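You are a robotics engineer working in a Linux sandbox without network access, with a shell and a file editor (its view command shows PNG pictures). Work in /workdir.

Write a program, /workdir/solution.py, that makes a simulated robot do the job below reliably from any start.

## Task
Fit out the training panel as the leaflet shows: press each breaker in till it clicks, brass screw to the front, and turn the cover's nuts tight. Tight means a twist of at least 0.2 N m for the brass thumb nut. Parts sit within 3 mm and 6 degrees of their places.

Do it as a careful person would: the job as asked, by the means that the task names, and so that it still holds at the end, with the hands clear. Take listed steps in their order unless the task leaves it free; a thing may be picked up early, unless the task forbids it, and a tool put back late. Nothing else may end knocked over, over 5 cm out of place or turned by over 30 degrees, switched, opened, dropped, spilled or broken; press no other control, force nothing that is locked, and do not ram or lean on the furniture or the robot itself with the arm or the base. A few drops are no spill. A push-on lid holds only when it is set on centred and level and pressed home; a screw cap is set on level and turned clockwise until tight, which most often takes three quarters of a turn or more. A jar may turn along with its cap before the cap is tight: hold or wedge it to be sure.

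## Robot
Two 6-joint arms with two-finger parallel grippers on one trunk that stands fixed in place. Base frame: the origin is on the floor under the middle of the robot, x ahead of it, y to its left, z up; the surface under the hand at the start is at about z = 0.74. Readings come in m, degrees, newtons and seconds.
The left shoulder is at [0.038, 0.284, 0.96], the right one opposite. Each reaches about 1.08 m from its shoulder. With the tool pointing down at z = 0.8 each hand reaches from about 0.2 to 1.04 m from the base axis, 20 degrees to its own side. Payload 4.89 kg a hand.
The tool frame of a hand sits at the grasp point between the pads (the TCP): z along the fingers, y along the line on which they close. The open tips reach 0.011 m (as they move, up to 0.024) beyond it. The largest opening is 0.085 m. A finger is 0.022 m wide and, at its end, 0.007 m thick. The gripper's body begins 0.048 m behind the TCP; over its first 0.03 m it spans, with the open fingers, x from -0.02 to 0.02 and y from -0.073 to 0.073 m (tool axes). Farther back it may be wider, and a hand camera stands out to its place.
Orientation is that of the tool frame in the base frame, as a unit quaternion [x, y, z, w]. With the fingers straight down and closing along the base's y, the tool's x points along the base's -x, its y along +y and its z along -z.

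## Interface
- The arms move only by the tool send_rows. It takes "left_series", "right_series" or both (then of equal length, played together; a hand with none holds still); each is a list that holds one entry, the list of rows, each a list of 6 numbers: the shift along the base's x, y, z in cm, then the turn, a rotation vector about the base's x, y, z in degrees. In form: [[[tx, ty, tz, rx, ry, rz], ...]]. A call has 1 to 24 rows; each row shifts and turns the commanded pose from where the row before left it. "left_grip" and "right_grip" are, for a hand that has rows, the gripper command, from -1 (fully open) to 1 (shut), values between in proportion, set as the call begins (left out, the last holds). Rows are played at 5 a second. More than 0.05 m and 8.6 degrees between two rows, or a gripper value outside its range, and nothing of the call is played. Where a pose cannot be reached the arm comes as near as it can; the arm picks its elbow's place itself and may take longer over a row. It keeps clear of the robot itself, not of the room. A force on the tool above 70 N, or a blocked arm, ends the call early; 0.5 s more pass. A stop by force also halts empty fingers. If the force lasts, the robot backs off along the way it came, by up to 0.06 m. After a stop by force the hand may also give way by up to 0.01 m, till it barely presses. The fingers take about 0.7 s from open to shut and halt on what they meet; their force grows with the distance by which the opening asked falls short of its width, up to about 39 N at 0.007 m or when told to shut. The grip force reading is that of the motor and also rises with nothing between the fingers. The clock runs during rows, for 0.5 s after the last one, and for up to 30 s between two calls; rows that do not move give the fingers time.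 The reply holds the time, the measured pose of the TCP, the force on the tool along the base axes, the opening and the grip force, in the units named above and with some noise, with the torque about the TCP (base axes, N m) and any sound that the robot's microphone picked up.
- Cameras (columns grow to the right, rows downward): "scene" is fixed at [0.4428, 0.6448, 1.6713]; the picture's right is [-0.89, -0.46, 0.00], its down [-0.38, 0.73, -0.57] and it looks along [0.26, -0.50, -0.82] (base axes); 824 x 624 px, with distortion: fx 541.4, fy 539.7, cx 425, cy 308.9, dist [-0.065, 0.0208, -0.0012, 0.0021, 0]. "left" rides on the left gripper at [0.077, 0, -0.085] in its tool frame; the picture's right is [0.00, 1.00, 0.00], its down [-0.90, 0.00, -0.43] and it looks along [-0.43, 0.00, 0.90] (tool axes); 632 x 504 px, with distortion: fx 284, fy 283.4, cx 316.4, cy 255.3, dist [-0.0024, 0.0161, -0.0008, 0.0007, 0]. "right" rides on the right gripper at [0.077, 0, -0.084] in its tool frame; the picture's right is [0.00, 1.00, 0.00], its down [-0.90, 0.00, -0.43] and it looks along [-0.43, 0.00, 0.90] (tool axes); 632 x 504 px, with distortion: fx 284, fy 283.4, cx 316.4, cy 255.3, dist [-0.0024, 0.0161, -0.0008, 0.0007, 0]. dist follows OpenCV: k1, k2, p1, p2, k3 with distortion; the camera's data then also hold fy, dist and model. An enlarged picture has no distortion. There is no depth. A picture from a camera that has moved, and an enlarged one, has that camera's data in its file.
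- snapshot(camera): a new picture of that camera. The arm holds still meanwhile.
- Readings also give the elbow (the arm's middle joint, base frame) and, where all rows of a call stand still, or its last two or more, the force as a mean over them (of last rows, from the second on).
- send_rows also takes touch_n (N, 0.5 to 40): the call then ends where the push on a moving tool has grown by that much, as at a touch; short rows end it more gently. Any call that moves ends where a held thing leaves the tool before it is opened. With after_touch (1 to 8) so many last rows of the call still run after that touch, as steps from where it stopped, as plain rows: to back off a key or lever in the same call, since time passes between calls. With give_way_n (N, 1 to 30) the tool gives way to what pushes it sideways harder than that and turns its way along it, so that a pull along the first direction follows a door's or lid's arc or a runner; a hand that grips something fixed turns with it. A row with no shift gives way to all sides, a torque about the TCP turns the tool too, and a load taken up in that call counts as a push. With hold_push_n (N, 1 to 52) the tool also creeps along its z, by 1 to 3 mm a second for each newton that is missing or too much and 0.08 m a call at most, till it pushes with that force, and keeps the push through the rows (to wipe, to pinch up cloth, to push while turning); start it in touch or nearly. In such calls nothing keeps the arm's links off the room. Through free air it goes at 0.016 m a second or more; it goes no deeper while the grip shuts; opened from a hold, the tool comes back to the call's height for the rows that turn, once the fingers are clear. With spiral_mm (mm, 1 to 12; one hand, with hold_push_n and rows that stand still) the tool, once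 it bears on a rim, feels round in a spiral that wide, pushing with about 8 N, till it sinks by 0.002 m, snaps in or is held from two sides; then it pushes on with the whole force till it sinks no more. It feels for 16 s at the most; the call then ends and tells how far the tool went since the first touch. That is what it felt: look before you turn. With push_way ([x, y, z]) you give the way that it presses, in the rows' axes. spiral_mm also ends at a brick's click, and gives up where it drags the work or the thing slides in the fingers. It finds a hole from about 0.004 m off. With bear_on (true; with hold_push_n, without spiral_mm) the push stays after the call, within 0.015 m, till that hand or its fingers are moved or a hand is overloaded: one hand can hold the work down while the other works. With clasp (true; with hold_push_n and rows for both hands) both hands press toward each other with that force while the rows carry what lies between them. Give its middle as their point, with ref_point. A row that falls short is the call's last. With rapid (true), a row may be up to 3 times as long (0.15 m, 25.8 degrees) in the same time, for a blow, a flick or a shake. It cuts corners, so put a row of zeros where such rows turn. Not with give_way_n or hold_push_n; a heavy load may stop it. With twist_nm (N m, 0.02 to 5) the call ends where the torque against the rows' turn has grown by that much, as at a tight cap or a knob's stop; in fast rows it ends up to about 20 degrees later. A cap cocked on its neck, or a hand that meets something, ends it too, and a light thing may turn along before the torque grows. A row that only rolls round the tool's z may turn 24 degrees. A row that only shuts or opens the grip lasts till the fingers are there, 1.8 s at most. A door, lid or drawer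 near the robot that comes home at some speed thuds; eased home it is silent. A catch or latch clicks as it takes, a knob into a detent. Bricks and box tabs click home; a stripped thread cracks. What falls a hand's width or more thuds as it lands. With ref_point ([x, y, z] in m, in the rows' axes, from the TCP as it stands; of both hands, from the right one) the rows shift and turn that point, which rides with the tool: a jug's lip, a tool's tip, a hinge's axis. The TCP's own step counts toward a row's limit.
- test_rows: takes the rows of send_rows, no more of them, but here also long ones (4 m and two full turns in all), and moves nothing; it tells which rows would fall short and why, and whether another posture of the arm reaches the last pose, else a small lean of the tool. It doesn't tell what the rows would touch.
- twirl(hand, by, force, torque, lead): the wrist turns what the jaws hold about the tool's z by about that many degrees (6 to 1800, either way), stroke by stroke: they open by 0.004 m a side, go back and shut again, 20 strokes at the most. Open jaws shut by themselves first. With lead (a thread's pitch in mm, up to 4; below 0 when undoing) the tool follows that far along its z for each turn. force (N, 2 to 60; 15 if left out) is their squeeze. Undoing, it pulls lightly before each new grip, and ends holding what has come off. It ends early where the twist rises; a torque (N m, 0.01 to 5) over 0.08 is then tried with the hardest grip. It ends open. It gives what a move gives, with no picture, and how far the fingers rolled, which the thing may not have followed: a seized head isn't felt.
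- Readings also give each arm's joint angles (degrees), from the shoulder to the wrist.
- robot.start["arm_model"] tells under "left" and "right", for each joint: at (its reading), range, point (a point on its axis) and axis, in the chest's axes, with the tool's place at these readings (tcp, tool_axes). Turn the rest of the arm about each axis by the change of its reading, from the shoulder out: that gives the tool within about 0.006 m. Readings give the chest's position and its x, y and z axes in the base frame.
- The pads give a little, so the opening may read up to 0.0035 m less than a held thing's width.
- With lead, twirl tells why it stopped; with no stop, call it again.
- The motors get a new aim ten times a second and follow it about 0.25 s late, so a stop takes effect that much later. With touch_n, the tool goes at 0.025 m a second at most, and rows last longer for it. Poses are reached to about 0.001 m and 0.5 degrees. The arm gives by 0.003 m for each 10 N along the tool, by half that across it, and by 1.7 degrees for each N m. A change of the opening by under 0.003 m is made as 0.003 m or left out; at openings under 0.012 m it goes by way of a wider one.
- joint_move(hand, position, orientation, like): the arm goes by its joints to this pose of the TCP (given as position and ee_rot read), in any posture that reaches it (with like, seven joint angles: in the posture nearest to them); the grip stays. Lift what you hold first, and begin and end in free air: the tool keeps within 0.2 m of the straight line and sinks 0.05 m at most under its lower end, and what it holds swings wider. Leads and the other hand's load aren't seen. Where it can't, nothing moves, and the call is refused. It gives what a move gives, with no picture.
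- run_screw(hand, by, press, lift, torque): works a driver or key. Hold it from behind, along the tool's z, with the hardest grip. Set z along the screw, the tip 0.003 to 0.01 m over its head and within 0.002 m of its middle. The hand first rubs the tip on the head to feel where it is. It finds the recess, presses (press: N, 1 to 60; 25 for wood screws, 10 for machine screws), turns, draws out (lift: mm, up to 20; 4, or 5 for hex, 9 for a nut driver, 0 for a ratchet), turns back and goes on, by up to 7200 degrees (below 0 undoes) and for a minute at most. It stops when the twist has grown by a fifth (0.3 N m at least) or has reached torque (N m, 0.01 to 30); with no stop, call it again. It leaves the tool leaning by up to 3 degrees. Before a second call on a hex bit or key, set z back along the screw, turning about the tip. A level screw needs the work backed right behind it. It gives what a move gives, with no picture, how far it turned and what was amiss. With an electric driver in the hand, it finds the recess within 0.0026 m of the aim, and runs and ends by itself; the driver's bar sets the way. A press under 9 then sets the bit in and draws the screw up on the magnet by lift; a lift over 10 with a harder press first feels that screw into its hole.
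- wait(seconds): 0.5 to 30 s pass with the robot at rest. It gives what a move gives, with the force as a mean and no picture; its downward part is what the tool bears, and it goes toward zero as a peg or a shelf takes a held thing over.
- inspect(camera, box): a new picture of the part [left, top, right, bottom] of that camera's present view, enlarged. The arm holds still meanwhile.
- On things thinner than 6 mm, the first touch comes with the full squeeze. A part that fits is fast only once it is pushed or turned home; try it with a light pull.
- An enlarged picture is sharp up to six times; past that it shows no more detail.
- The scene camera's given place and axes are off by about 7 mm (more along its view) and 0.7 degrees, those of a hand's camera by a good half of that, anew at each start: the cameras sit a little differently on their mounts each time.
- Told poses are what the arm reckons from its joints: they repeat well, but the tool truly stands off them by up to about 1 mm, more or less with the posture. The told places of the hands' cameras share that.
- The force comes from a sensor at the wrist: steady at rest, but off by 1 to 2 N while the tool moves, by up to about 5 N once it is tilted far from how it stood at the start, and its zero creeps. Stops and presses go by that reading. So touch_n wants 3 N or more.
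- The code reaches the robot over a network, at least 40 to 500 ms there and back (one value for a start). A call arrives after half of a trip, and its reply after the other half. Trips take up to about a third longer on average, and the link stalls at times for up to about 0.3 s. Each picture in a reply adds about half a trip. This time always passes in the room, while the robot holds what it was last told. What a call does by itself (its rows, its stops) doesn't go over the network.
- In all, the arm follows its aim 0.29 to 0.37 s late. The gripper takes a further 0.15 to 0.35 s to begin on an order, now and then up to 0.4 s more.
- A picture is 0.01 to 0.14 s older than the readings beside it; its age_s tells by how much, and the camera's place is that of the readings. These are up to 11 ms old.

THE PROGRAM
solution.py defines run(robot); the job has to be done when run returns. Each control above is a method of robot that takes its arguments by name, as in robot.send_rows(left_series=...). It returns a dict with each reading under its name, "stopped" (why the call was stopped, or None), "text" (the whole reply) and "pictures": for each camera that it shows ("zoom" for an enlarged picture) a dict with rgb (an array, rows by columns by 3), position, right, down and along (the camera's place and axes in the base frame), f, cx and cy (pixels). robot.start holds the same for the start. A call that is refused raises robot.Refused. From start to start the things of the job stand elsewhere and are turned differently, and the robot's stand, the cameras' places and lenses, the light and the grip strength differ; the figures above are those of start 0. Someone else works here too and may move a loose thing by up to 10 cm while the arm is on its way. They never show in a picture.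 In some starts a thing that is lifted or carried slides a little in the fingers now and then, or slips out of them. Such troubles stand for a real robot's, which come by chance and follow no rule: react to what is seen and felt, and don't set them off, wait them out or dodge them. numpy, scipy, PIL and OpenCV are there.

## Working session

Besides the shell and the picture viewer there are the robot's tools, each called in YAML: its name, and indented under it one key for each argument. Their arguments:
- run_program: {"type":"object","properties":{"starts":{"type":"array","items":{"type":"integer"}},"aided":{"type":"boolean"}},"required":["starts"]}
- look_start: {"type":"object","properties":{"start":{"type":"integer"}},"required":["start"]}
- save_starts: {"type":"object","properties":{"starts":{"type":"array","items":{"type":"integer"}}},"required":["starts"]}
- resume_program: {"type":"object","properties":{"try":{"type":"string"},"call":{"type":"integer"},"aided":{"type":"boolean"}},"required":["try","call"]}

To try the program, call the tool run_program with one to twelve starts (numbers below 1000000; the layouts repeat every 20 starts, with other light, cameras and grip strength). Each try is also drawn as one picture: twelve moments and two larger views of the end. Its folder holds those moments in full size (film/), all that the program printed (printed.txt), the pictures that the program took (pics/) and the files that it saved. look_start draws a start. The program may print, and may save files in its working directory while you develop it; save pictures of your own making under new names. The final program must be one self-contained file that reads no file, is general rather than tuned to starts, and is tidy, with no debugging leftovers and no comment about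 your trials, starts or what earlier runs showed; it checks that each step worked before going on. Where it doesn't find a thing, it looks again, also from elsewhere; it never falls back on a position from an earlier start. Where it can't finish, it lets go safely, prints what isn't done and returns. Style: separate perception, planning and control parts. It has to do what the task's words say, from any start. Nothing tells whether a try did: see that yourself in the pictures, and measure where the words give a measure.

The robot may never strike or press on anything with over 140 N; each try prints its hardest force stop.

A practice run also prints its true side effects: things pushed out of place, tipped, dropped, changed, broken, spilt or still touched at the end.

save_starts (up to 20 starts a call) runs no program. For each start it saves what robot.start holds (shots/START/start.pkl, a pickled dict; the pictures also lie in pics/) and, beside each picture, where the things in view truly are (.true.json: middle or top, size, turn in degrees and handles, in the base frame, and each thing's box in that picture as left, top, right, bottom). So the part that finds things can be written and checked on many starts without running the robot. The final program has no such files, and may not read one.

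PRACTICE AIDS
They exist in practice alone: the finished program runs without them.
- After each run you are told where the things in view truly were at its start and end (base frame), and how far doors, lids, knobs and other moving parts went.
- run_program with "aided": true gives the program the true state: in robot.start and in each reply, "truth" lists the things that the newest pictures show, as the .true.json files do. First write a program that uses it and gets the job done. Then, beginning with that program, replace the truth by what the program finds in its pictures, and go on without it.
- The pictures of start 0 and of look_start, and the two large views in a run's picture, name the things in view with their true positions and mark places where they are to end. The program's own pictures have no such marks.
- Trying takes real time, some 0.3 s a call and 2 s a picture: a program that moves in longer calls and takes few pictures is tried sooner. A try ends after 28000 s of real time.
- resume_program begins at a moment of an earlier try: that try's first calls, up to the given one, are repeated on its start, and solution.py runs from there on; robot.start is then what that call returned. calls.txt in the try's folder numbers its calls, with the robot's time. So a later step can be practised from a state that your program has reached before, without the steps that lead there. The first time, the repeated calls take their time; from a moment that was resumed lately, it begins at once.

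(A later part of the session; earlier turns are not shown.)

run_program:
  starts: [76,77,78,79,80,81,82,83]

```text
start 76: the program ran to its end; ended at 1254 s after 391 calls; force stops 0; side effects: none; picture: runs/025_start76/film.png
truly, at the start (base frame, m): training panel middle [0.733, -0.018, 0.776], turned -91.0 degrees; neutral bar middle [0.7, 0.232, 0.762], turned 0.0 degrees; ground bar middle [0.7, 0.188, 0.762], turned 0.0 degrees; panel cover middle [0.775, 0.344, 0.774], turned 0.0 degrees; main breaker middle [0.837, -0.296, 0.775], turned -27.0 degrees; twenty amp breaker middle [0.689, -0.298, 0.783], turned -101.0 degrees; fifteen amp breaker middle [0.789, -0.417, 0.783], turned -101.0 degrees; ground fault breaker middle [0.778, -0.472, 0.783], turned -101.0 degrees; fifteen amp breaker middle [0.799, -0.362, 0.783], turned -101.0 degrees; twenty amp breaker middle [0.67, -0.4, 0.783], turned -101.0 degrees; twenty amp breaker middle [0.698, -0.247, 0.783], turned -101.0 degrees; ground fault breaker middle [0.679, -0.349, 0.783], turned -101.0 degrees; fifteen amp breaker middle [0.66, -0.452, 0.783], turned -101.0 degrees; brass thumb nut middle [0.81, 0.21, 0.759], turned -90.0 degrees; brass thumb nut middle [0.88, 0.21, 0.759], turned -90.0 degrees; breaker board middle [0.74, -0.361, 0.744], turned -101.0 degrees
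truly, at the end (base frame, m): training panel middle [0.733, -0.018, 0.776], turned -91.0 degrees; neutral bar middle [0.797, 0.063, 0.761], turned -91.0 degrees; ground bar middle [0.67, -0.099, 0.761], turned -91.0 degrees; panel cover middle [0.733, -0.017, 0.812], turned -91.0 degrees; main breaker middle [0.736, 0.108, 0.784], turned -91.0 degrees; twenty amp breaker middle [0.732, -0.074, 0.784], turned -91.0 degrees; fifteen amp breaker middle [0.733, -0.046, 0.784], turned -91.0 degrees; ground fault breaker middle [0.731, -0.13, 0.784], turned -91.0 degrees; fifteen amp breaker middle [0.734, 0.038, 0.784], turned -91.0 degrees; twenty amp breaker middle [0.732, -0.102, 0.784], turned -91.0 degrees; twenty amp breaker middle [0.735, 0.066, 0.784], turned -91.0 degrees; ground fault breaker middle [0.734, 0.01, 0.784], turned -91.0 degrees; fifteen amp breaker middle [0.731, -0.158, 0.784], turned -91.0 degrees; brass thumb nut middle [0.671, -0.017, 0.809], turned -98.0 degrees; brass thumb nut middle [0.795, -0.019, 0.809], turned -114.0 degrees
Looking again: the blue breaker slipped from the grip.
The panel is fitted out.

start 77: the program ran to its end; ended at 1150 s after 312 calls; force stops 0; side effects: none; picture: runs/025_start77/film.png
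truly, at the start (base frame, m): training panel middle [0.673, -0.081, 0.776], turned -19.0 degrees; neutral bar middle [0.651, 0.149, 0.762], turned 4.0 degrees; ground bar middle [0.613, 0.1, 0.762], turned -160.0 degrees; panel cover middle [0.716, 0.278, 0.774], turned 3.0 degrees; main breaker middle [0.76, -0.352, 0.783], turned -99.0 degrees; twenty amp breaker middle [0.636, -0.37, 0.783], turned -99.0 degrees; fifteen amp breaker middle [0.74, -0.485, 0.783], turned -99.0 degrees; ground fault breaker middle [0.732, -0.54, 0.783], turned -99.0 degrees; fifteen amp breaker middle [0.748, -0.429, 0.783], turned -99.0 degrees; twenty amp breaker middle [0.62, -0.473, 0.783], turned -99.0 degrees; twenty amp breaker middle [0.644, -0.318, 0.783], turned -99.0 degrees; ground fault breaker middle [0.628, -0.421, 0.783], turned -99.0 degrees; fifteen amp breaker middle [0.613, -0.524, 0.783], turned -99.0 degrees; brass thumb nut middle [0.758, 0.146, 0.759], turned -87.0 degrees; brass thumb nut middle [0.828, 0.15, 0.759], turned -87.0 degrees; cover board middle [0.718, 0.23, 0.749], turned -87.0 degrees
truly, at the end (base frame, m): training panel middle [0.673, -0.081, 0.776], turned -19.0 degrees; neutral bar middle [0.616, 0.004, 0.761], turned -19.0 degrees; ground bar middle [0.731, -0.166, 0.761], turned 161.0 degrees; panel cover middle [0.673, -0.081, 0.812], turned -19.0 degrees; main breaker middle [0.554, -0.04, 0.784], turned -19.0 degrees; twenty amp breaker middle [0.752, -0.108, 0.784], turned -19.0 degrees; fifteen amp breaker middle [0.7, -0.09, 0.784], turned -19.0 degrees; ground fault breaker middle [0.647, -0.072, 0.784], turned -19.0 degrees; fifteen amp breaker middle [0.805, -0.127, 0.784], turned -19.0 degrees; twenty amp breaker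 middle [0.594, -0.053, 0.784], turned -20.0 degrees; twenty amp breaker middle [0.726, -0.099, 0.784], turned -19.0 degrees; ground fault breaker middle [0.779, -0.118, 0.784], turned -19.0 degrees; fifteen amp breaker middle [0.62, -0.063, 0.784], turned -19.0 degrees; brass thumb nut middle [0.693, -0.022, 0.809], turned -120.0 degrees; brass thumb nut middle [0.653, -0.14, 0.809], turned -125.0 degrees; folded blue t-shirt middle [0.503, 0.706, 0.769], turned -89.0 degrees
The panel is fitted out.

start 78: the program ran to its end; ended at 1519 s after 488 calls; force stops 0; side effects: none; picture: runs/025_start78/film.png
truly, at the start (base frame, m): training panel middle [0.712, 0.091, 0.776], turned 7.0 degrees; neutral bar middle [0.698, 0.312, 0.762], turned 1.0 degrees; ground bar middle [0.669, 0.253, 0.762], turned -12.0 degrees; panel cover middle [0.771, 0.426, 0.774], turned 1.0 degrees; main breaker middle [0.802, -0.181, 0.783], turned -86.0 degrees; twenty amp breaker middle [0.685, -0.226, 0.783], turned -86.0 degrees; fifteen amp breaker middle [0.812, -0.315, 0.783], turned -86.0 degrees; ground fault breaker middle [0.816, -0.371, 0.783], turned -86.0 degrees; fifteen amp breaker middle [0.808, -0.259, 0.783], turned -86.0 degrees; twenty amp breaker middle [0.693, -0.33, 0.783], turned -86.0 degrees; twenty amp breaker middle [0.682, -0.174, 0.783], turned -86.0 degrees; ground fault breaker middle [0.689, -0.278, 0.783], turned -86.0 degrees; fifteen amp breaker middle [0.697, -0.382, 0.783], turned -86.0 degrees; brass thumb nut middle [0.806, 0.302, 0.759], turned -60.0 degrees; brass thumb nut middle [0.878, 0.294, 0.759], turned -89.0 degrees; breaker board middle [0.751, -0.273, 0.744], turned -86.0 degrees
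truly, at the end (base frame, m): training panel middle [0.712, 0.091, 0.776], turned 7.0 degrees; neutral bar middle [0.624, 0.143, 0.761], turned -173.0 degrees; ground bar middle [0.801, 0.039, 0.761], turned 7.0 degrees; panel cover middle [0.713, 0.091, 0.812], turned 7.0 degrees; main breaker middle [0.587, 0.076, 0.784], turned 6.0 degrees; twenty amp breaker middle [0.796, 0.101, 0.784], turned 7.0 degrees; fifteen amp breaker middle [0.851, 0.108, 0.784], turned 6.0 degrees; ground fault breaker middle [0.823, 0.104, 0.784], turned 7.0 degrees; fifteen amp breaker middle [0.74, 0.094, 0.784], turned 7.0 degrees; twenty amp breaker middle [0.629, 0.081, 0.784], turned 7.0 degrees; twenty amp breaker middle [0.768, 0.098, 0.784], turned 7.0 degrees; ground fault breaker middle [0.684, 0.088, 0.784], turned 7.0 degrees; fifteen amp breaker middle [0.657, 0.085, 0.784], turned 7.0 degrees; brass thumb nut middle [0.705, 0.153, 0.809], turned -91.0 degrees; brass thumb nut middle [0.72, 0.03, 0.809], turned -98.0 degrees
Looking again: the neutral bar slipped from the grip.
Looking again: the yellow breaker slipped from the grip.
Looking again: the blue breaker slipped from the grip.
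The panel is fitted out.

start 79: the program ran to its end; ended at 1129 s after 341 calls; force stops 0; side effects: none; picture: runs/025_start79/film.png
truly, at the start (base frame, m): training panel middle [0.759, 0.061, 0.776], turned -94.0 degrees; neutral bar middle [0.732, 0.325, 0.762], turned -3.0 degrees; ground bar middle [0.73, 0.281, 0.762], turned -3.0 degrees; panel cover middle [0.813, 0.433, 0.774], turned -3.0 degrees; main breaker middle [0.853, -0.168, 0.783], turned -90.0 degrees; twenty amp breaker middle [0.733, -0.204, 0.783], turned -90.0 degrees; fifteen amp breaker middle [0.853, -0.302, 0.783], turned -90.0 degrees; ground fault breaker middle [0.853, -0.358, 0.783], turned -90.0 degrees; fifteen amp breaker middle [0.853, -0.246, 0.783], turned -90.0 degrees; twenty amp breaker middle [0.733, -0.308, 0.783], turned -90.0 degrees; twenty amp breaker middle [0.733, -0.152, 0.783], turned -90.0 degrees; ground fault breaker middle [0.733, -0.256, 0.783], turned -90.0 degrees; fifteen amp breaker middle [0.733, -0.36, 0.783], turned -90.0 degrees; brass thumb nut middle [0.859, 0.291, 0.759], turned 139.0 degrees; brass thumb nut middle [0.92, 0.267, 0.759], turned 157.0 degrees; breaker board middle [0.795, -0.256, 0.744], turned -90.0 degrees
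truly, at the end (base frame, m): training panel middle [0.759, 0.061, 0.776], turned -94.0 degrees; neutral bar middle [0.827, 0.138, 0.761], turned -94.0 degrees; ground bar middle [0.691, -0.016, 0.761], turned -94.0 degrees; panel cover middle [0.76, 0.061, 0.812], turned -94.0 degrees; main breaker middle [0.768, 0.187, 0.784], turned -94.0 degrees; twenty amp breaker middle [0.755, 0.005, 0.784], turned -94.0 degrees; fifteen amp breaker middle [0.757, 0.033, 0.784], turned -94.0 degrees; ground fault breaker middle [0.751, -0.051, 0.784], turned -94.0 degrees; fifteen amp breaker middle [0.763, 0.117, 0.784], turned -94.0 degrees; twenty amp breaker middle [0.753, -0.023, 0.784], turned -94.0 degrees; twenty amp breaker middle [0.765, 0.145, 0.784], turned -94.0 degrees; ground fault breaker middle [0.761, 0.089, 0.784], turned -94.0 degrees; fifteen amp breaker middle [0.749, -0.079, 0.784], turned -94.0 degrees; brass thumb nut middle [0.821, 0.056, 0.809], turned 96.0 degrees; brass thumb nut middle [0.697, 0.065, 0.809], turned 123.0 degrees
The panel is fitted out.

start 80: the program ran to its end; ended at 1629 s after 514 calls; force stops 0; side effects: none; picture: runs/025_start80/film.png
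truly, at the start (base frame, m): training panel middle [0.78, 0.126, 0.776], turned 38.0 degrees; neutral bar middle [0.75, 0.382, 0.762], turned 0.0 degrees; ground bar middle [0.75, 0.338, 0.762], turned 0.0 degrees; panel cover middle [0.825, 0.494, 0.774], turned 0.0 degrees; main breaker middle [0.848, -0.149, 0.783], turned -89.0 degrees; twenty amp breaker middle [0.729, -0.188, 0.783], turned -89.0 degrees; fifteen amp breaker middle [0.851, -0.283, 0.783], turned -89.0 degrees; ground fault breaker middle [0.834, -0.355, 0.761], turned -134.0 degrees; fifteen amp breaker middle [0.85, -0.227, 0.783], turned -89.0 degrees; twenty amp breaker middle [0.731, -0.292, 0.783], turned -89.0 degrees; twenty amp breaker middle [0.749, -0.135, 0.761], turned -81.0 degrees; ground fault breaker middle [0.73, -0.24, 0.783], turned -89.0 degrees; fifteen amp breaker middle [0.733, -0.344, 0.783], turned -89.0 degrees; brass thumb nut middle [0.864, 0.345, 0.759], turned 11.0 degrees; brass thumb nut middle [0.93, 0.36, 0.759], turned -90.0 degrees; breaker board middle [0.792, -0.238, 0.744], turned -89.0 degrees
truly, at the end (base frame, m): training panel middle [0.78, 0.126, 0.776], turned 38.0 degrees; neutral bar middle [0.677, 0.124, 0.761], turned 39.0 degrees; ground bar middle [0.883, 0.128, 0.761], turned -142.0 degrees; panel cover middle [0.78, 0.126, 0.812], turned 39.0 degrees; main breaker middle [0.681, 0.048, 0.784], turned 38.0 degrees; twenty amp breaker middle [0.824, 0.16, 0.784], turned 38.0 degrees; fifteen amp breaker middle [0.802, 0.143, 0.784], turned 38.0 degrees; ground fault breaker middle [0.868, 0.195, 0.784], turned 38.0 degrees; fifteen amp breaker middle [0.89, 0.213, 0.784], turned 38.0 degrees; twenty amp breaker middle [0.714, 0.074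, 0.784], turned 38.0 degrees; twenty amp breaker middle [0.846, 0.178, 0.784], turned 38.0 degrees; ground fault breaker middle [0.758, 0.108, 0.784], turned 38.0 degrees; fifteen amp breaker middle [0.736, 0.091, 0.784], turned 38.0 degrees; brass thumb nut middle [0.741, 0.174, 0.809], turned -41.0 degrees; brass thumb nut middle [0.818, 0.077, 0.809], turned -165.0 degrees
Looking again: the fingers did not close on the ground bar.
Looking again: the red breaker slipped from the grip.
Looking again: the yellow breaker slipped from the grip.
The panel is fitted out.

start 81: the program ran to its end; ended at 1302 s after 348 calls; force stops 0; side effects: none; picture: runs/025_start81/film.png
truly, at the start (base frame, m): training panel middle [0.684, 0.116, 0.776], turned -83.0 degrees; neutral bar middle [0.65, 0.382, 0.762], turned 0.0 degrees; ground bar middle [0.65, 0.338, 0.762], turned 0.0 degrees; panel cover middle [0.725, 0.494, 0.774], turned 0.0 degrees; main breaker middle [0.753, -0.118, 0.783], turned -90.0 degrees; twenty amp breaker middle [0.633, -0.154, 0.783], turned -90.0 degrees; fifteen amp breaker middle [0.743, -0.258, 0.761], turned -97.0 degrees; ground fault breaker middle [0.753, -0.308, 0.783], turned -90.0 degrees; fifteen amp breaker middle [0.753, -0.196, 0.783], turned -90.0 degrees; twenty amp breaker middle [0.633, -0.258, 0.783], turned -90.0 degrees; twenty amp breaker middle [0.633, -0.102, 0.783], turned -90.0 degrees; ground fault breaker middle [0.633, -0.206, 0.783], turned -90.0 degrees; fifteen amp breaker middle [0.642, -0.317, 0.761], turned -93.0 degrees; brass thumb nut middle [0.76, 0.36, 0.759], turned -90.0 degrees; brass thumb nut middle [0.841, 0.365, 0.759], turned 115.0 degrees; breaker board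 middle [0.695, -0.206, 0.744], turned -90.0 degrees
truly, at the end (base frame, m): training panel middle [0.684, 0.116, 0.776], turned -83.0 degrees; neutral bar middle [0.736, 0.205, 0.761], turned -83.0 degrees; ground bar middle [0.633, 0.027, 0.761], turned -83.0 degrees; panel cover middle [0.685, 0.116, 0.812], turned -83.0 degrees; main breaker middle [0.669, 0.241, 0.784], turned -83.0 degrees; twenty amp breaker middle [0.674, 0.2, 0.784], turned -83.0 degrees; fifteen amp breaker middle [0.688, 0.088, 0.784], turned -83.0 degrees; ground fault breaker middle [0.698, 0.005, 0.784], turned -83.0 degrees; fifteen amp breaker middle [0.677, 0.172, 0.784], turned -82.0 degrees; twenty amp breaker middle [0.695, 0.033, 0.784], turned -83.0 degrees; twenty amp breaker middle [0.691, 0.061, 0.784], turned -83.0 degrees; ground fault breaker middle [0.681, 0.144, 0.784], turned -83.0 degrees; fifteen amp breaker middle [0.702, -0.023, 0.784], turned -83.0 degrees; brass thumb nut middle [0.746, 0.124, 0.809], turned -116.0 degrees; brass thumb nut middle [0.623, 0.108, 0.809], turned 99.0 degrees; cover board middle [0.725, 0.446, 0.749], turned -90.0 degrees
The panel is fitted out.

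start 82: the program ran to its end; ended at 1346 s after 369 calls; force stops 0; side effects: none; picture: runs/025_start82/film.png
truly, at the start (base frame, m): training panel middle [0.618, 0.06, 0.776], turned -91.0 degrees; neutral bar middle [0.6, 0.332, 0.762], turned 0.0 degrees; ground bar middle [0.6, 0.288, 0.762], turned 0.0 degrees; panel cover middle [0.675, 0.444, 0.774], turned 0.0 degrees; main breaker middle [0.707, -0.19, 0.783], turned -90.0 degrees; twenty amp breaker middle [0.587, -0.227, 0.783], turned -90.0 degrees; fifteen amp breaker middle [0.708, -0.324, 0.783], turned -90.0 degrees; ground fault breaker middle [0.708, -0.38, 0.783], turned -90.0 degrees; fifteen amp breaker middle [0.707, -0.268, 0.783], turned -90.0 degrees; twenty amp breaker middle [0.588, -0.331, 0.783], turned -90.0 degrees; twenty amp breaker middle [0.587, -0.175, 0.783], turned -90.0 degrees; ground fault breaker middle [0.587, -0.279, 0.783], turned -90.0 degrees; fifteen amp breaker middle [0.604, -0.39, 0.761], turned 179.0 degrees; brass thumb nut middle [0.693, 0.295, 0.759], turned 123.0 degrees; brass thumb nut middle [0.78, 0.31, 0.759], turned -90.0 degrees; breaker board middle [0.649, -0.279, 0.744], turned -90.0 degrees
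truly, at the end (base frame, m): training panel middle [0.618, 0.06, 0.776], turned -91.0 degrees; neutral bar middle [0.681, 0.141, 0.761], turned -91.0 degrees; ground bar middle [0.554, -0.021, 0.761], turned -91.0 degrees; panel cover middle [0.618, 0.06, 0.812], turned -91.0 degrees; main breaker middle [0.62, 0.186, 0.784], turned -91.0 degrees; twenty amp breaker middle [0.619, 0.144, 0.784], turned -91.0 degrees; fifteen amp breaker middle [0.617, 0.032, 0.784], turned -91.0 degrees; ground fault breaker middle [0.616, -0.052, 0.784], turned -91.0 degrees; fifteen amp breaker middle [0.619, 0.116, 0.784], turned -91.0 degrees; twenty amp breaker middle [0.616, -0.024, 0.784], turned -91.0 degrees; twenty amp breaker middle [0.617, 0.004, 0.784], turned -91.0 degrees; ground fault breaker middle [0.618, 0.088, 0.784], turned -91.0 degrees; fifteen amp breaker middle [0.615, -0.08, 0.784], turned -91.0 degrees; brass thumb nut middle [0.68, 0.059, 0.809], turned 81.0 degrees; brass thumb nut middle [0.556, 0.061, 0.809], turned -112.0 degrees; cover board middle [0.675, 0.396, 0.749], turned -90.0 degrees
The panel is fitted out.

start 83: the program ran to its end; ended at 1136 s after 344 calls; force stops 0; side effects: none; picture: runs/025_start83/film.png
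truly, at the start (base frame, m): training panel middle [0.625, 0.07, 0.776], turned -90.0 degrees; neutral bar middle [0.598, 0.329, 0.762], turned 2.0 degrees; ground bar middle [0.56, 0.265, 0.762], turned 7.0 degrees; panel cover middle [0.668, 0.444, 0.774], turned 2.0 degrees; main breaker middle [0.691, -0.199, 0.775], turned 152.0 degrees; twenty amp breaker middle [0.57, -0.262, 0.783], turned -79.0 degrees; fifteen amp breaker middle [0.706, -0.336, 0.783], turned -79.0 degrees; ground fault breaker middle [0.707, -0.397, 0.761], turned 152.0 degrees; fifteen amp breaker middle [0.696, -0.281, 0.783], turned -79.0 degrees; twenty amp breaker middle [0.589, -0.364, 0.783], turned -79.0 degrees; twenty amp breaker middle [0.56, -0.211, 0.783], turned -79.0 degrees; ground fault breaker middle [0.58, -0.313, 0.783], turned -79.0 degrees; fifteen amp breaker middle [0.599, -0.416, 0.783], turned -79.0 degrees; brass thumb nut middle [0.708, 0.311, 0.759], turned -88.0 degrees; brass thumb nut middle [0.767, 0.309, 0.759], turned -28.0 degrees; breaker board middle [0.64, -0.302, 0.744], turned -79.0 degrees
truly, at the end (base frame, m): training panel middle [0.625, 0.07, 0.776], turned -90.0 degrees; neutral bar middle [0.687, 0.153, 0.761], turned -90.0 degrees; ground bar middle [0.563, -0.012, 0.761], turned -90.0 degrees; panel cover middle [0.625, 0.07, 0.812], turned -90.0 degrees; main breaker middle [0.625, 0.196, 0.784], turned -90.0 degrees; twenty amp breaker middle [0.625, 0.014, 0.784], turned -90.0 degrees; fifteen amp breaker middle [0.625, -0.07, 0.784], turned -90.0 degrees; ground fault breaker middle [0.625, -0.042, 0.784], turned -90.0 degrees; fifteen amp breaker middle [0.625, 0.126, 0.784], turned -90.0 degrees; twenty amp breaker middle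 [0.625, -0.014, 0.784], turned -90.0 degrees; twenty amp breaker middle [0.625, 0.154, 0.784], turned -90.0 degrees; ground fault breaker middle [0.625, 0.098, 0.784], turned -90.0 degrees; fifteen amp breaker middle [0.625, 0.042, 0.784], turned -90.0 degrees; brass thumb nut middle [0.563, 0.07, 0.809], turned -172.0 degrees; brass thumb nut middle [0.687, 0.07, 0.809], turned -69.0 degrees; cover board middle [0.67, 0.396, 0.749], turned -88.0 degrees
The panel is fitted out.
```

```bash
cd /workdir; for s in 76 77 78 79 80 81 82 83; do L=runs/025_start$s/log.txt; echo "== $s moves $(grep -c MOVE $L) relays $(grep MOVE $L | grep -c relay) spirals $(grep -c spiral $L) snaps $(grep -c "snap" $L) twirls $(grep -c twirl $L)"; grep "anyhow\|MISHAP" $L | cut -c1-170; grep "held" $L | awk '{for(i=1;i<=NF;i++) if($i=="support" && $(i+1)<0.75) print}' | cut -c1-150; done; grep -h twirl runs/025_start77/log.txt | cut -c1-330
```

```text
== 76 moves 18 relays 3 spirals 0 snaps 9 twirls 6
 110  278.1 anyhow main breaker 23s [560.1 -99.8 740.2] [33, 34, 35, 36] (0.77, array([ 559.7, -100.2,  765.2]), 'panel', array([  86. , -172.5,   24. ]), 'tilt', 90)
 284  694.4 MISHAP ('the blue breaker slipped from the grip',)
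 312  743.0 anyhow blue breaker 19s [ 731.2 -159.3  740.2] [80, 81, 82, 83] (0.7, array([ 730.7, -164.7,  787.7]), 'panel', array([145.6,  -0.4,  47.9]), 'tilt', 11)
 120  323.5   held main breaker support 0.72 share 0.88 moved [-1.1  0.2  2.7] [ 0.4 -0.6  0.3]
== 77 moves 14 relays 0 spirals 0 snaps 9 twirls 6
== 78 moves 21 relays 4 spirals 0 snaps 9 twirls 6
  55  157.3 MISHAP ('the neutral bar slipped from the grip',)
  81  197.6 anyhow neutral bar 19s [698.  311.9 740.2] [31, 32, 33, 34] (0.79, array([697.5, 311.6, 761.9]), 'panel', array([ 12. , 220.7,  21.7]), 'tilt', 0)
 181  454.2 MISHAP ('the yellow breaker slipped from the grip',)
 207  499.6 anyhow yellow breaker 26s [ 816.4 -371.9  740.2] [64, 65, 66, 67] (0.85, array([ 816.5, -370.7,  782.7]), 'panel', array([  47.6, -471.9,   43.1]), 'tilt', 0)
 237  602.4 MISHAP ('the blue breaker slipped from the grip',)
 265  651.5 anyhow blue breaker 24s [758.7 -14.7 740.2] [81, 82, 83, 84] (0.74, array([756.5, -59.3, 751.3]), 'panel', array([  25.7, -155.2,   11.5]), 'tilt', 90)
== 79 moves 16 relays 1 spirals 0 snaps 9 twirls 6
 165  410.4 anyhow yellow breaker 27s [ 733.  -256.2  740.6] [45, 46, 47, 48] (0.75, array([ 733.2, -255.9,  782.8]), 'panel', array([317.8,  -2. ,  42.2]), 'tilt', 0)
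== 80 moves 23 relays 8 spirals 0 snaps 9 twirls 6
  73  200.6 MISHAP ('the fingers did not close on the ground bar',)
 101  250.1 anyhow ground bar 19s [749.7 337.4 740.3] [35, 36, 37, 38] (0.75, array([771.5, 391. , 762. ]), 'panel', array([158.6, 213.1,  21.3]), 'tilt', 0)
 272  715.0 MISHAP ('the red breaker slipped from the grip',)
 298  762.6 anyhow red breaker 25s [ 748.9 -133.3  740.3] [80, 81, 82, 83] (0.77, array([ 752.7, -150.5,  761.1]), 'panel', array([-191.6, -200.4,   21. ]), 'tilt', 90)
 343  900.9 MISHAP ('the yellow breaker slipped from the grip',)
 369  947.4 anyhow yellow breaker 21s [ 835.2 -355.3  740.3] [99, 100, 101, 102] (0.8, array([ 759.4, -471.8,  752.1]), 'panel', array([-385. , -456.7,   12. ]), 'tilt', 
== 81 moves 16 relays 2 spirals 0 snaps 9 twirls 6
== 82 moves 19 relays 1 spirals 0 snaps 9 twirls 6
 134  379.6 anyhow blue breaker 27s [ 707.1 -267.7  740.7] [39, 40, 41, 42] (0.73, array([ 707.2, -268.1,  783.2]), 'panel', array([327.1,  94.8,  42.7]), 'tilt', 0)
 167  487.9 anyhow yellow breaker 25s [ 587.5 -279.9  740.7] [49, 50, 51, 52] (0.78, array([ 587.3, -278.9,  783.3]), 'panel', array([339.8, -25.2,  42.6]), 'tilt', 0)
 194  577.7 anyhow blue breaker 28s [ 707.1 -324.2  740.7] [58, 59, 60, 61] (0.68, array([ 707.5, -324. ,  783.6]), 'panel', array([382.6,  96.4,  42.8]), 'tilt', 0)
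== 83 moves 16 relays 2 spirals 0 snaps 9 twirls 6
 285  825.2     l twirl 0 {'hand': 'left', 'by': 1800, 'lead': 1.0, 'torque': 0.3} at [-0.5 62.  93.7] F [0.1 0.4 0.7] w 37.4   ['fingers rolled: 1060.0', 'strokes: 7']
 286  889.9     l twirl 0 {'hand': 'left', 'by': 1800, 'lead': 1.0, 'torque': 0.3} at [-0.6 62.4 90.4] F [0.1 0.  0.8] w 37.7   ['fingers rolled: 900.0', 'strokes: 6']
 287  928.5     l twirl 0 {'hand': 'left', 'by': 1800, 'lead': 1.0, 'torque': 0.3} at [-0.2 62.4 90.1] F [-0.1  0.4  0.5] w 37.7  the twist at the wrist rose to the torque asked for ['fingers rolled: 245.0', 'strokes: 4']
 306 1036.7     l twirl 0 {'hand': 'left', 'by': 1800, 'lead': 1.0, 'torque': 0.3} at [  0.5 -62.   92.9] F [ 0.1 -0.2  1. ] w 37.4   ['fingers rolled: 1070.0', 'strokes: 7']
 307 1103.4     l twirl 0 {'hand': 'left', 'by': 1800, 'lead': 1.0, 'torque': 0.3} at [  0.1 -62.   90.1] F [0.3 0.  1.2] w 37.4   ['fingers rolled: 900.0', 'strokes: 6']
 308 1139.4     l twirl 0 {'hand': 'left', 'by': 1800, 'lead': 1.0, 'torque': 0.3} at [  0.1 -61.7  89.5] F [0.9 0.1 0.9] w 36.3  the twist at the wrist rose to the torque asked for ['fingers rolled: 205.0', 'strokes: 4']
```

run_program:
  starts: [84,85,86,87,88,89,90,91]

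```text
start 84: the program ran to its end; ended at 1057 s after 315 calls; force stops 0; side effects: none; picture: runs/026_start84/film.png
truly, at the start (base frame, m): training panel middle [0.67, -0.008, 0.776], turned -8.0 degrees; neutral bar middle [0.534, 0.234, 0.753], turned -65.0 degrees; ground bar middle [0.651, 0.201, 0.758], turned 161.0 degrees; panel cover middle [0.725, 0.394, 0.774], turned 0.0 degrees; main breaker middle [0.752, -0.25, 0.783], turned -93.0 degrees; twenty amp breaker middle [0.63, -0.279, 0.783], turned -93.0 degrees; fifteen amp breaker middle [0.744, -0.384, 0.783], turned -93.0 degrees; ground fault breaker middle [0.741, -0.44, 0.783], turned -93.0 degrees; fifteen amp breaker middle [0.747, -0.328, 0.783], turned -93.0 degrees; twenty amp breaker middle [0.624, -0.383, 0.783], turned -93.0 degrees; twenty amp breaker middle [0.633, -0.227, 0.783], turned -93.0 degrees; ground fault breaker middle [0.627, -0.331, 0.783], turned -93.0 degrees; fifteen amp breaker middle [0.621, -0.435, 0.783], turned -93.0 degrees; brass thumb nut middle [0.76, 0.26, 0.759], turned -90.0 degrees; brass thumb nut middle [0.83, 0.26, 0.759], turned -90.0 degrees; breaker board middle [0.689, -0.334, 0.744], turned -93.0 degrees
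truly, at the end (base frame, m): training panel middle [0.67, -0.008, 0.776], turned -8.0 degrees; neutral bar middle [0.597, 0.065, 0.761], turned -8.0 degrees; ground bar middle [0.742, -0.081, 0.761], turned 172.0 degrees; panel cover middle [0.67, -0.009, 0.812], turned -8.0 degrees; main breaker middle [0.545, 0.009, 0.784], turned -9.0 degrees; twenty amp breaker middle [0.753, -0.02, 0.784], turned -8.0 degrees; fifteen amp breaker middle [0.697, -0.012, 0.784], turned -8.0 degrees; ground fault breaker middle [0.642, -0.004, 0.784], turned -8.0 degrees; fifteen amp breaker middle [0.808, -0.028, 0.784], turned -8.0 degrees; twenty amp breaker middle [0.586, 0.003, 0.784], turned -8.0 degrees; twenty amp breaker middle [0.725, -0.016, 0.784], turned -8.0 degrees; ground fault breaker middle [0.78, -0.024, 0.784], turned -8.0 degrees; fifteen amp breaker middle [0.614, -0.001, 0.784], turned -8.0 degrees; brass thumb nut middle [0.661, -0.07, 0.809], turned -106.0 degrees; brass thumb nut middle [0.678, 0.053, 0.809], turned -127.0 degrees
The panel is fitted out.

start 85: the program ran to its end; ended at 1241 s after 368 calls; force stops 0; side effects: none; picture: runs/026_start85/film.png
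truly, at the start (base frame, m): training panel middle [0.563, -0.03, 0.776], turned 161.0 degrees; neutral bar middle [0.545, 0.278, 0.762], turned 1.0 degrees; ground bar middle [0.423, 0.204, 0.753], turned -7.0 degrees; panel cover middle [0.618, 0.391, 0.774], turned 1.0 degrees; main breaker middle [0.661, -0.233, 0.783], turned -91.0 degrees; twenty amp breaker middle [0.541, -0.268, 0.783], turned -91.0 degrees; fifteen amp breaker middle [0.659, -0.367, 0.783], turned -91.0 degrees; ground fault breaker middle [0.659, -0.423, 0.783], turned -91.0 degrees; fifteen amp breaker middle [0.66, -0.311, 0.783], turned -91.0 degrees; twenty amp breaker middle [0.539, -0.372, 0.783], turned -91.0 degrees; twenty amp breaker middle [0.541, -0.216, 0.783], turned -91.0 degrees; ground fault breaker middle [0.54, -0.32, 0.783], turned -91.0 degrees; fifteen amp breaker middle [0.518, -0.438, 0.761], turned -105.0 degrees; brass thumb nut middle [0.655, 0.258, 0.759], turned -89.0 degrees; brass thumb nut middle [0.725, 0.258, 0.759], turned -89.0 degrees; breaker board middle [0.602, -0.32, 0.744], turned -91.0 degrees
truly, at the end (base frame, m): training panel middle [0.563, -0.03, 0.776], turned 161.0 degrees; neutral bar middle [0.62, -0.115, 0.761], turned -19.0 degrees; ground bar middle [0.505, 0.055, 0.761], turned -19.0 degrees; panel cover middle [0.563, -0.03, 0.812], turned -19.0 degrees; main breaker middle [0.682, -0.07, 0.784], turned 162.0 degrees; twenty amp breaker middle [0.51, -0.012, 0.784], turned 162.0 degrees; fifteen amp breaker middle [0.536, -0.021, 0.784], turned 161.0 degrees; ground fault breaker middle [0.457, 0.006, 0.784], turned 161.0 degrees; fifteen amp breaker middle [0.616, -0.048, 0.784], turned 161.0 degrees; twenty amp breaker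 middle [0.483, -0.003, 0.784], turned 161.0 degrees; twenty amp breaker middle [0.643, -0.057, 0.784], turned 162.0 degrees; ground fault breaker middle [0.59, -0.039, 0.784], turned 161.0 degrees; fifteen amp breaker middle [0.43, 0.015, 0.784], turned 161.0 degrees; brass thumb nut middle [0.583, 0.029, 0.809], turned -117.0 degrees; brass thumb nut middle [0.543, -0.088, 0.809], turned -135.0 degrees; cover board middle [0.619, 0.343, 0.749], turned -89.0 degrees
Looking again: the fingers did not close on the ground bar.
The panel is fitted out.

start 86: the program ran to its end; ended at 1261 s after 374 calls; force stops 0; side effects: none; picture: runs/026_start86/film.png
truly, at the start (base frame, m): training panel middle [0.736, 0.071, 0.776], turned 73.0 degrees; neutral bar middle [0.667, 0.326, 0.762], turned 5.0 degrees; ground bar middle [0.7, 0.288, 0.762], turned 0.0 degrees; panel cover middle [0.775, 0.444, 0.774], turned 0.0 degrees; main breaker middle [0.78, -0.202, 0.783], turned -77.0 degrees; twenty amp breaker middle [0.671, -0.264, 0.783], turned -77.0 degrees; fifteen amp breaker middle [0.81, -0.333, 0.783], turned -77.0 degrees; ground fault breaker middle [0.825, -0.407, 0.761], turned -114.0 degrees; fifteen amp breaker middle [0.798, -0.278, 0.783], turned -77.0 degrees; twenty amp breaker middle [0.695, -0.365, 0.783], turned -77.0 degrees; twenty amp breaker middle [0.66, -0.213, 0.783], turned -77.0 degrees; ground fault breaker middle [0.683, -0.315, 0.783], turned -77.0 degrees; fifteen amp breaker middle [0.725, -0.418, 0.761], turned -162.0 degrees; brass thumb nut middle [0.81, 0.31, 0.759], turned -90.0 degrees; brass thumb nut middle [0.896, 0.325, 0.759], turned -32.0 degrees; breaker board middle [0.743, -0.301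, 0.744], turned -77.0 degrees
truly, at the end (base frame, m): training panel middle [0.736, 0.071, 0.776], turned 73.0 degrees; neutral bar middle [0.652, 0.011, 0.761], turned -107.0 degrees; ground bar middle [0.819, 0.131, 0.761], turned 73.0 degrees; panel cover middle [0.737, 0.071, 0.812], turned -107.0 degrees; main breaker middle [0.699, -0.049, 0.784], turned 73.0 degrees; twenty amp breaker middle [0.752, 0.125, 0.784], turned 73.0 degrees; fifteen amp breaker middle [0.72, 0.018, 0.784], turned 73.0 degrees; ground fault breaker middle [0.769, 0.178, 0.784], turned 73.0 degrees; fifteen amp breaker middle [0.744, 0.098, 0.784], turned 73.0 degrees; twenty amp breaker middle [0.711, -0.009, 0.784], turned 73.0 degrees; twenty amp breaker middle [0.76, 0.152, 0.784], turned 73.0 degrees; ground fault breaker middle [0.728, 0.045, 0.784], turned 73.0 degrees; fifteen amp breaker middle [0.777, 0.205, 0.784], turned 73.0 degrees; brass thumb nut middle [0.795, 0.053, 0.809], turned -138.0 degrees; brass thumb nut middle [0.677, 0.089, 0.809], turned -79.0 degrees
The panel is fitted out.

start 87: the program ran to its end; ended at 1066 s after 312 calls; force stops 0; side effects: none; picture: runs/026_start87/film.png
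truly, at the start (base frame, m): training panel middle [0.641, -0.018, 0.776], turned 3.0 degrees; neutral bar middle [0.644, 0.222, 0.762], turned 6.0 degrees; ground bar middle [0.618, 0.158, 0.762], turned 4.0 degrees; panel cover middle [0.707, 0.341, 0.774], turned 6.0 degrees; main breaker middle [0.76, -0.272, 0.783], turned -96.0 degrees; twenty amp breaker middle [0.637, -0.295, 0.783], turned -96.0 degrees; fifteen amp breaker middle [0.745, -0.405, 0.783], turned -96.0 degrees; ground fault breaker middle [0.739, -0.461, 0.783], turned -96.0 degrees; fifteen amp breaker middle [0.752, -0.35, 0.783], turned -96.0 degrees; twenty amp breaker middle [0.625, -0.398, 0.783], turned -96.0 degrees; twenty amp breaker middle [0.643, -0.243, 0.783], turned -96.0 degrees; ground fault breaker middle [0.631, -0.346, 0.783], turned -96.0 degrees; fifteen amp breaker middle [0.619, -0.45, 0.783], turned -96.0 degrees; brass thumb nut middle [0.756, 0.211, 0.759], turned -84.0 degrees; brass thumb nut middle [0.825, 0.218, 0.759], turned -84.0 degrees; breaker board middle [0.693, -0.353, 0.744], turned -96.0 degrees
truly, at the end (base frame, m): training panel middle [0.641, -0.018, 0.776], turned 3.0 degrees; neutral bar middle [0.555, 0.039, 0.761], turned 3.0 degrees; ground bar middle [0.726, -0.075, 0.761], turned 3.0 degrees; panel cover middle [0.642, -0.018, 0.812], turned 4.0 degrees; main breaker middle [0.515, -0.025, 0.784], turned 3.0 degrees; twenty amp breaker middle [0.725, -0.013, 0.784], turned 3.0 degrees; fifteen amp breaker middle [0.669, -0.016, 0.784], turned 3.0 degrees; ground fault breaker middle [0.613, -0.019, 0.784], turned 3.0 degrees; fifteen amp breaker middle [0.781, -0.009, 0.784], turned 3.0 degrees; twenty amp breaker middle [0.557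, -0.023, 0.784], turned 4.0 degrees; twenty amp breaker middle [0.697, -0.014, 0.784], turned 3.0 degrees; ground fault breaker middle [0.753, -0.011, 0.784], turned 3.0 degrees; fifteen amp breaker middle [0.585, -0.021, 0.784], turned 3.0 degrees; brass thumb nut middle [0.637, 0.044, 0.809], turned -125.0 degrees; brass thumb nut middle [0.645, -0.08, 0.809], turned -94.0 degrees; folded blue t-shirt middle [0.504, 0.756, 0.769], turned -89.0 degrees
The panel is fitted out.

start 88: the program ran to its end; ended at 1072 s after 314 calls; force stops 0; side effects: none; picture: runs/026_start88/film.png
truly, at the start (base frame, m): training panel middle [0.7, 0.062, 0.776], turned -95.0 degrees; neutral bar middle [0.65, 0.332, 0.762], turned 0.0 degrees; ground bar middle [0.522, 0.257, 0.753], turned 96.0 degrees; panel cover middle [0.725, 0.444, 0.774], turned 0.0 degrees; main breaker middle [0.753, -0.168, 0.783], turned -90.0 degrees; twenty amp breaker middle [0.633, -0.204, 0.783], turned -90.0 degrees; fifteen amp breaker middle [0.753, -0.302, 0.783], turned -90.0 degrees; ground fault breaker middle [0.753, -0.358, 0.783], turned -90.0 degrees; fifteen amp breaker middle [0.753, -0.246, 0.783], turned -90.0 degrees; twenty amp breaker middle [0.633, -0.308, 0.783], turned -90.0 degrees; twenty amp breaker middle [0.633, -0.152, 0.783], turned -90.0 degrees; ground fault breaker middle [0.633, -0.256, 0.783], turned -90.0 degrees; fifteen amp breaker middle [0.633, -0.36, 0.783], turned -90.0 degrees; brass thumb nut middle [0.748, 0.308, 0.759], turned -99.0 degrees; brass thumb nut middle [0.83, 0.31, 0.759], turned -90.0 degrees; breaker board middle [0.695, -0.256, 0.744], turned -90.0 degrees
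truly, at the end (base frame, m): training panel middle [0.7, 0.062, 0.776], turned -95.0 degrees; neutral bar middle [0.768, 0.139, 0.761], turned -95.0 degrees; ground bar middle [0.632, -0.015, 0.761], turned 85.0 degrees; panel cover middle [0.7, 0.062, 0.812], turned -94.0 degrees; main breaker middle [0.71, 0.188, 0.784], turned -95.0 degrees; twenty amp breaker middle [0.696, 0.007, 0.784], turned -95.0 degrees; fifteen amp breaker middle [0.698, 0.035, 0.784], turned -94.0 degrees; ground fault breaker middle [0.691, -0.049, 0.784], turned -95.0 degrees; fifteen amp breaker middle [0.705, 0.118, 0.784], turned -94.0 degrees; twenty amp breaker middle [0.693, -0.021, 0.784], turned -95.0 degrees; twenty amp breaker middle [0.707, 0.146, 0.784], turned -95.0 degrees; ground fault breaker middle [0.702, 0.09, 0.784], turned -94.0 degrees; fifteen amp breaker middle [0.689, -0.077, 0.784], turned -95.0 degrees; brass thumb nut middle [0.638, 0.067, 0.809], turned -149.0 degrees
The panel is fitted out.

start 89: the program ran to its end; ended at 1141 s after 332 calls; force stops 0; side effects: none; picture: runs/026_start89/film.png
truly, at the start (base frame, m): training panel middle [0.668, 0.083, 0.776], turned -92.0 degrees; neutral bar middle [0.65, 0.332, 0.762], turned 0.0 degrees; ground bar middle [0.65, 0.288, 0.762], turned 0.0 degrees; panel cover middle [0.725, 0.444, 0.774], turned 0.0 degrees; main breaker middle [0.756, -0.189, 0.783], turned -92.0 degrees; twenty amp breaker middle [0.635, -0.221, 0.783], turned -92.0 degrees; fifteen amp breaker middle [0.752, -0.323, 0.783], turned -92.0 degrees; ground fault breaker middle [0.75, -0.379, 0.783], turned -92.0 degrees; fifteen amp breaker middle [0.754, -0.267, 0.783], turned -92.0 degrees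; twenty amp breaker middle [0.632, -0.325, 0.783], turned -92.0 degrees; twenty amp breaker middle [0.62, -0.148, 0.761], turned 95.0 degrees; ground fault breaker middle [0.633, -0.273, 0.783], turned -92.0 degrees; fifteen amp breaker middle [0.63, -0.377, 0.783], turned -92.0 degrees; brass thumb nut middle [0.76, 0.31, 0.759], turned -90.0 degrees; brass thumb nut middle [0.83, 0.31, 0.759], turned -90.0 degrees; cover board middle [0.725, 0.396, 0.749], turned -90.0 degrees
truly, at the end (base frame, m): training panel middle [0.668, 0.083, 0.776], turned -92.0 degrees; neutral bar middle [0.733, 0.163, 0.761], turned -93.0 degrees; ground bar middle [0.602, 0.004, 0.761], turned -92.0 degrees; panel cover middle [0.667, 0.084, 0.812], turned -92.0 degrees; main breaker middle [0.673, 0.209, 0.784], turned -92.0 degrees; twenty amp breaker middle [0.671, 0.167, 0.784], turned -92.0 degrees; fifteen amp breaker middle [0.666, 0.055, 0.784], turned -92.0 degrees; ground fault breaker middle [0.663, -0.029, 0.784], turned -92.0 degrees; fifteen amp breaker middle [0.67, 0.139, 0.784], turned -92.0 degrees; twenty amp breaker middle [0.665, 0.027, 0.784], turned -92.0 degrees; twenty amp breaker middle [0.664, -0.001, 0.784], turned -92.0 degrees; ground fault breaker middle [0.669, 0.111, 0.784], turned -92.0 degrees; fifteen amp breaker middle [0.661, -0.057, 0.784], turned -92.0 degrees; brass thumb nut middle [0.606, 0.086, 0.809], turned -109.0 degrees; brass thumb nut middle [0.729, 0.08, 0.809], turned -123.0 degrees
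The panel is fitted out.

start 90: the program ran to its end; ended at 1271 s after 372 calls; force stops 0; side effects: none; picture: runs/026_start90/film.png
truly, at the start (base frame, m): training panel middle [0.601, 0.066, 0.776], turned 153.0 degrees; neutral bar middle [0.519, 0.346, 0.762], turned -3.0 degrees; ground bar middle [0.583, 0.291, 0.762], turned -2.0 degrees; panel cover middle [0.664, 0.444, 0.774], turned -2.0 degrees; main breaker middle [0.703, -0.168, 0.783], turned -90.0 degrees; twenty amp breaker middle [0.583, -0.204, 0.783], turned -90.0 degrees; fifteen amp breaker middle [0.691, -0.295, 0.761], turned 84.0 degrees; ground fault breaker middle [0.703, -0.358, 0.783], turned -90.0 degrees; fifteen amp breaker middle [0.703, -0.246, 0.783], turned -90.0 degrees; twenty amp breaker middle [0.583, -0.308, 0.783], turned -90.0 degrees; twenty amp breaker middle [0.585, -0.135, 0.761], turned 87.0 degrees; ground fault breaker middle [0.583, -0.256, 0.783], turned -90.0 degrees; fifteen amp breaker middle [0.583, -0.36, 0.783], turned -90.0 degrees; brass thumb nut middle [0.694, 0.309, 0.759], turned -92.0 degrees; brass thumb nut middle [0.77, 0.322, 0.759], turned 5.0 degrees; breaker board middle [0.645, -0.256, 0.744], turned -90.0 degrees
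truly, at the end (base frame, m): training panel middle [0.601, 0.066, 0.776], turned 153.0 degrees; neutral bar middle [0.646, -0.027, 0.761], turned -27.0 degrees; ground bar middle [0.557, 0.158, 0.761], turned -27.0 degrees; panel cover middle [0.602, 0.065, 0.812], turned -27.0 degrees; main breaker middle [0.713, 0.008, 0.784], turned 153.0 degrees; twenty amp breaker middle [0.676, 0.027, 0.784], turned 153.0 degrees; fifteen amp breaker middle [0.476, 0.129, 0.784], turned 153.0 degrees; ground fault breaker middle [0.501, 0.117, 0.784], turned 153.0 degrees; fifteen amp breaker middle [0.651, 0.04, 0.784], turned 153.0 degrees; twenty amp breaker middle [0.551, 0.091, 0.784], turned 153.0 degrees; twenty amp breaker middle [0.526, 0.104, 0.784], turned 153.0 degrees; ground fault breaker middle [0.626, 0.053, 0.784], turned 153.0 degrees; fifteen amp breaker middle [0.576, 0.078, 0.784], turned 153.0 degrees; brass thumb nut middle [0.629, 0.121, 0.809], turned -140.0 degrees; brass thumb nut middle [0.573, 0.01, 0.809], turned -57.0 degrees; cover board middle [0.662, 0.396, 0.749], turned -92.0 degrees
The panel is fitted out.

start 91: the program ran to its end; ended at 1157 s after 344 calls; force stops 0; side effects: none; picture: runs/026_start91/film.png
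truly, at the start (base frame, m): training panel middle [0.768, 0.028, 0.776], turned -88.0 degrees; neutral bar middle [0.7, 0.282, 0.762], turned 0.0 degrees; ground bar middle [0.7, 0.238, 0.762], turned 0.0 degrees; panel cover middle [0.775, 0.394, 0.774], turned 0.0 degrees; main breaker middle [0.8, -0.254, 0.783], turned -91.0 degrees; twenty amp breaker middle [0.679, -0.288, 0.783], turned -91.0 degrees; fifteen amp breaker middle [0.798, -0.388, 0.783], turned -91.0 degrees; ground fault breaker middle [0.797, -0.444, 0.783], turned -91.0 degrees; fifteen amp breaker middle [0.799, -0.332, 0.783], turned -91.0 degrees; twenty amp breaker middle [0.678, -0.392, 0.783], turned -91.0 degrees; twenty amp breaker middle [0.68, -0.236, 0.783], turned -91.0 degrees; ground fault breaker middle [0.679, -0.34, 0.783], turned -91.0 degrees; fifteen amp breaker middle [0.677, -0.444, 0.783], turned -91.0 degrees; brass thumb nut middle [0.797, 0.244, 0.759], turned 85.0 degrees; brass thumb nut middle [0.874, 0.24, 0.759], turned 179.0 degrees; breaker board middle [0.741, -0.341, 0.744], turned -91.0 degrees
truly, at the end (base frame, m): training panel middle [0.768, 0.028, 0.776], turned -88.0 degrees; neutral bar middle [0.828, 0.112, 0.761], turned -88.0 degrees; ground bar middle [0.709, -0.056, 0.761], turned -88.0 degrees; panel cover middle [0.768, 0.028, 0.812], turned -88.0 degrees; main breaker middle [0.764, 0.154, 0.784], turned -89.0 degrees; twenty amp breaker middle [0.77, -0.028, 0.784], turned -88.0 degrees; fifteen amp breaker middle [0.769, 0.0, 0.784], turned -88.0 degrees; ground fault breaker middle [0.772, -0.084, 0.784], turned -88.0 degrees; fifteen amp breaker middle [0.766, 0.084, 0.784], turned -88.0 degrees; twenty amp breaker middle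 [0.771, -0.056, 0.784], turned -88.0 degrees; twenty amp breaker middle [0.766, 0.112, 0.784], turned -88.0 degrees; ground fault breaker middle [0.767, 0.056, 0.784], turned -88.0 degrees; fifteen amp breaker middle [0.772, -0.112, 0.784], turned -88.0 degrees; brass thumb nut middle [0.706, 0.026, 0.809], turned -39.0 degrees; brass thumb nut middle [0.83, 0.03, 0.809], turned 150.0 degrees; folded blue t-shirt middle [0.553, 0.806, 0.769], turned -89.0 degrees
The panel is fitted out.
```

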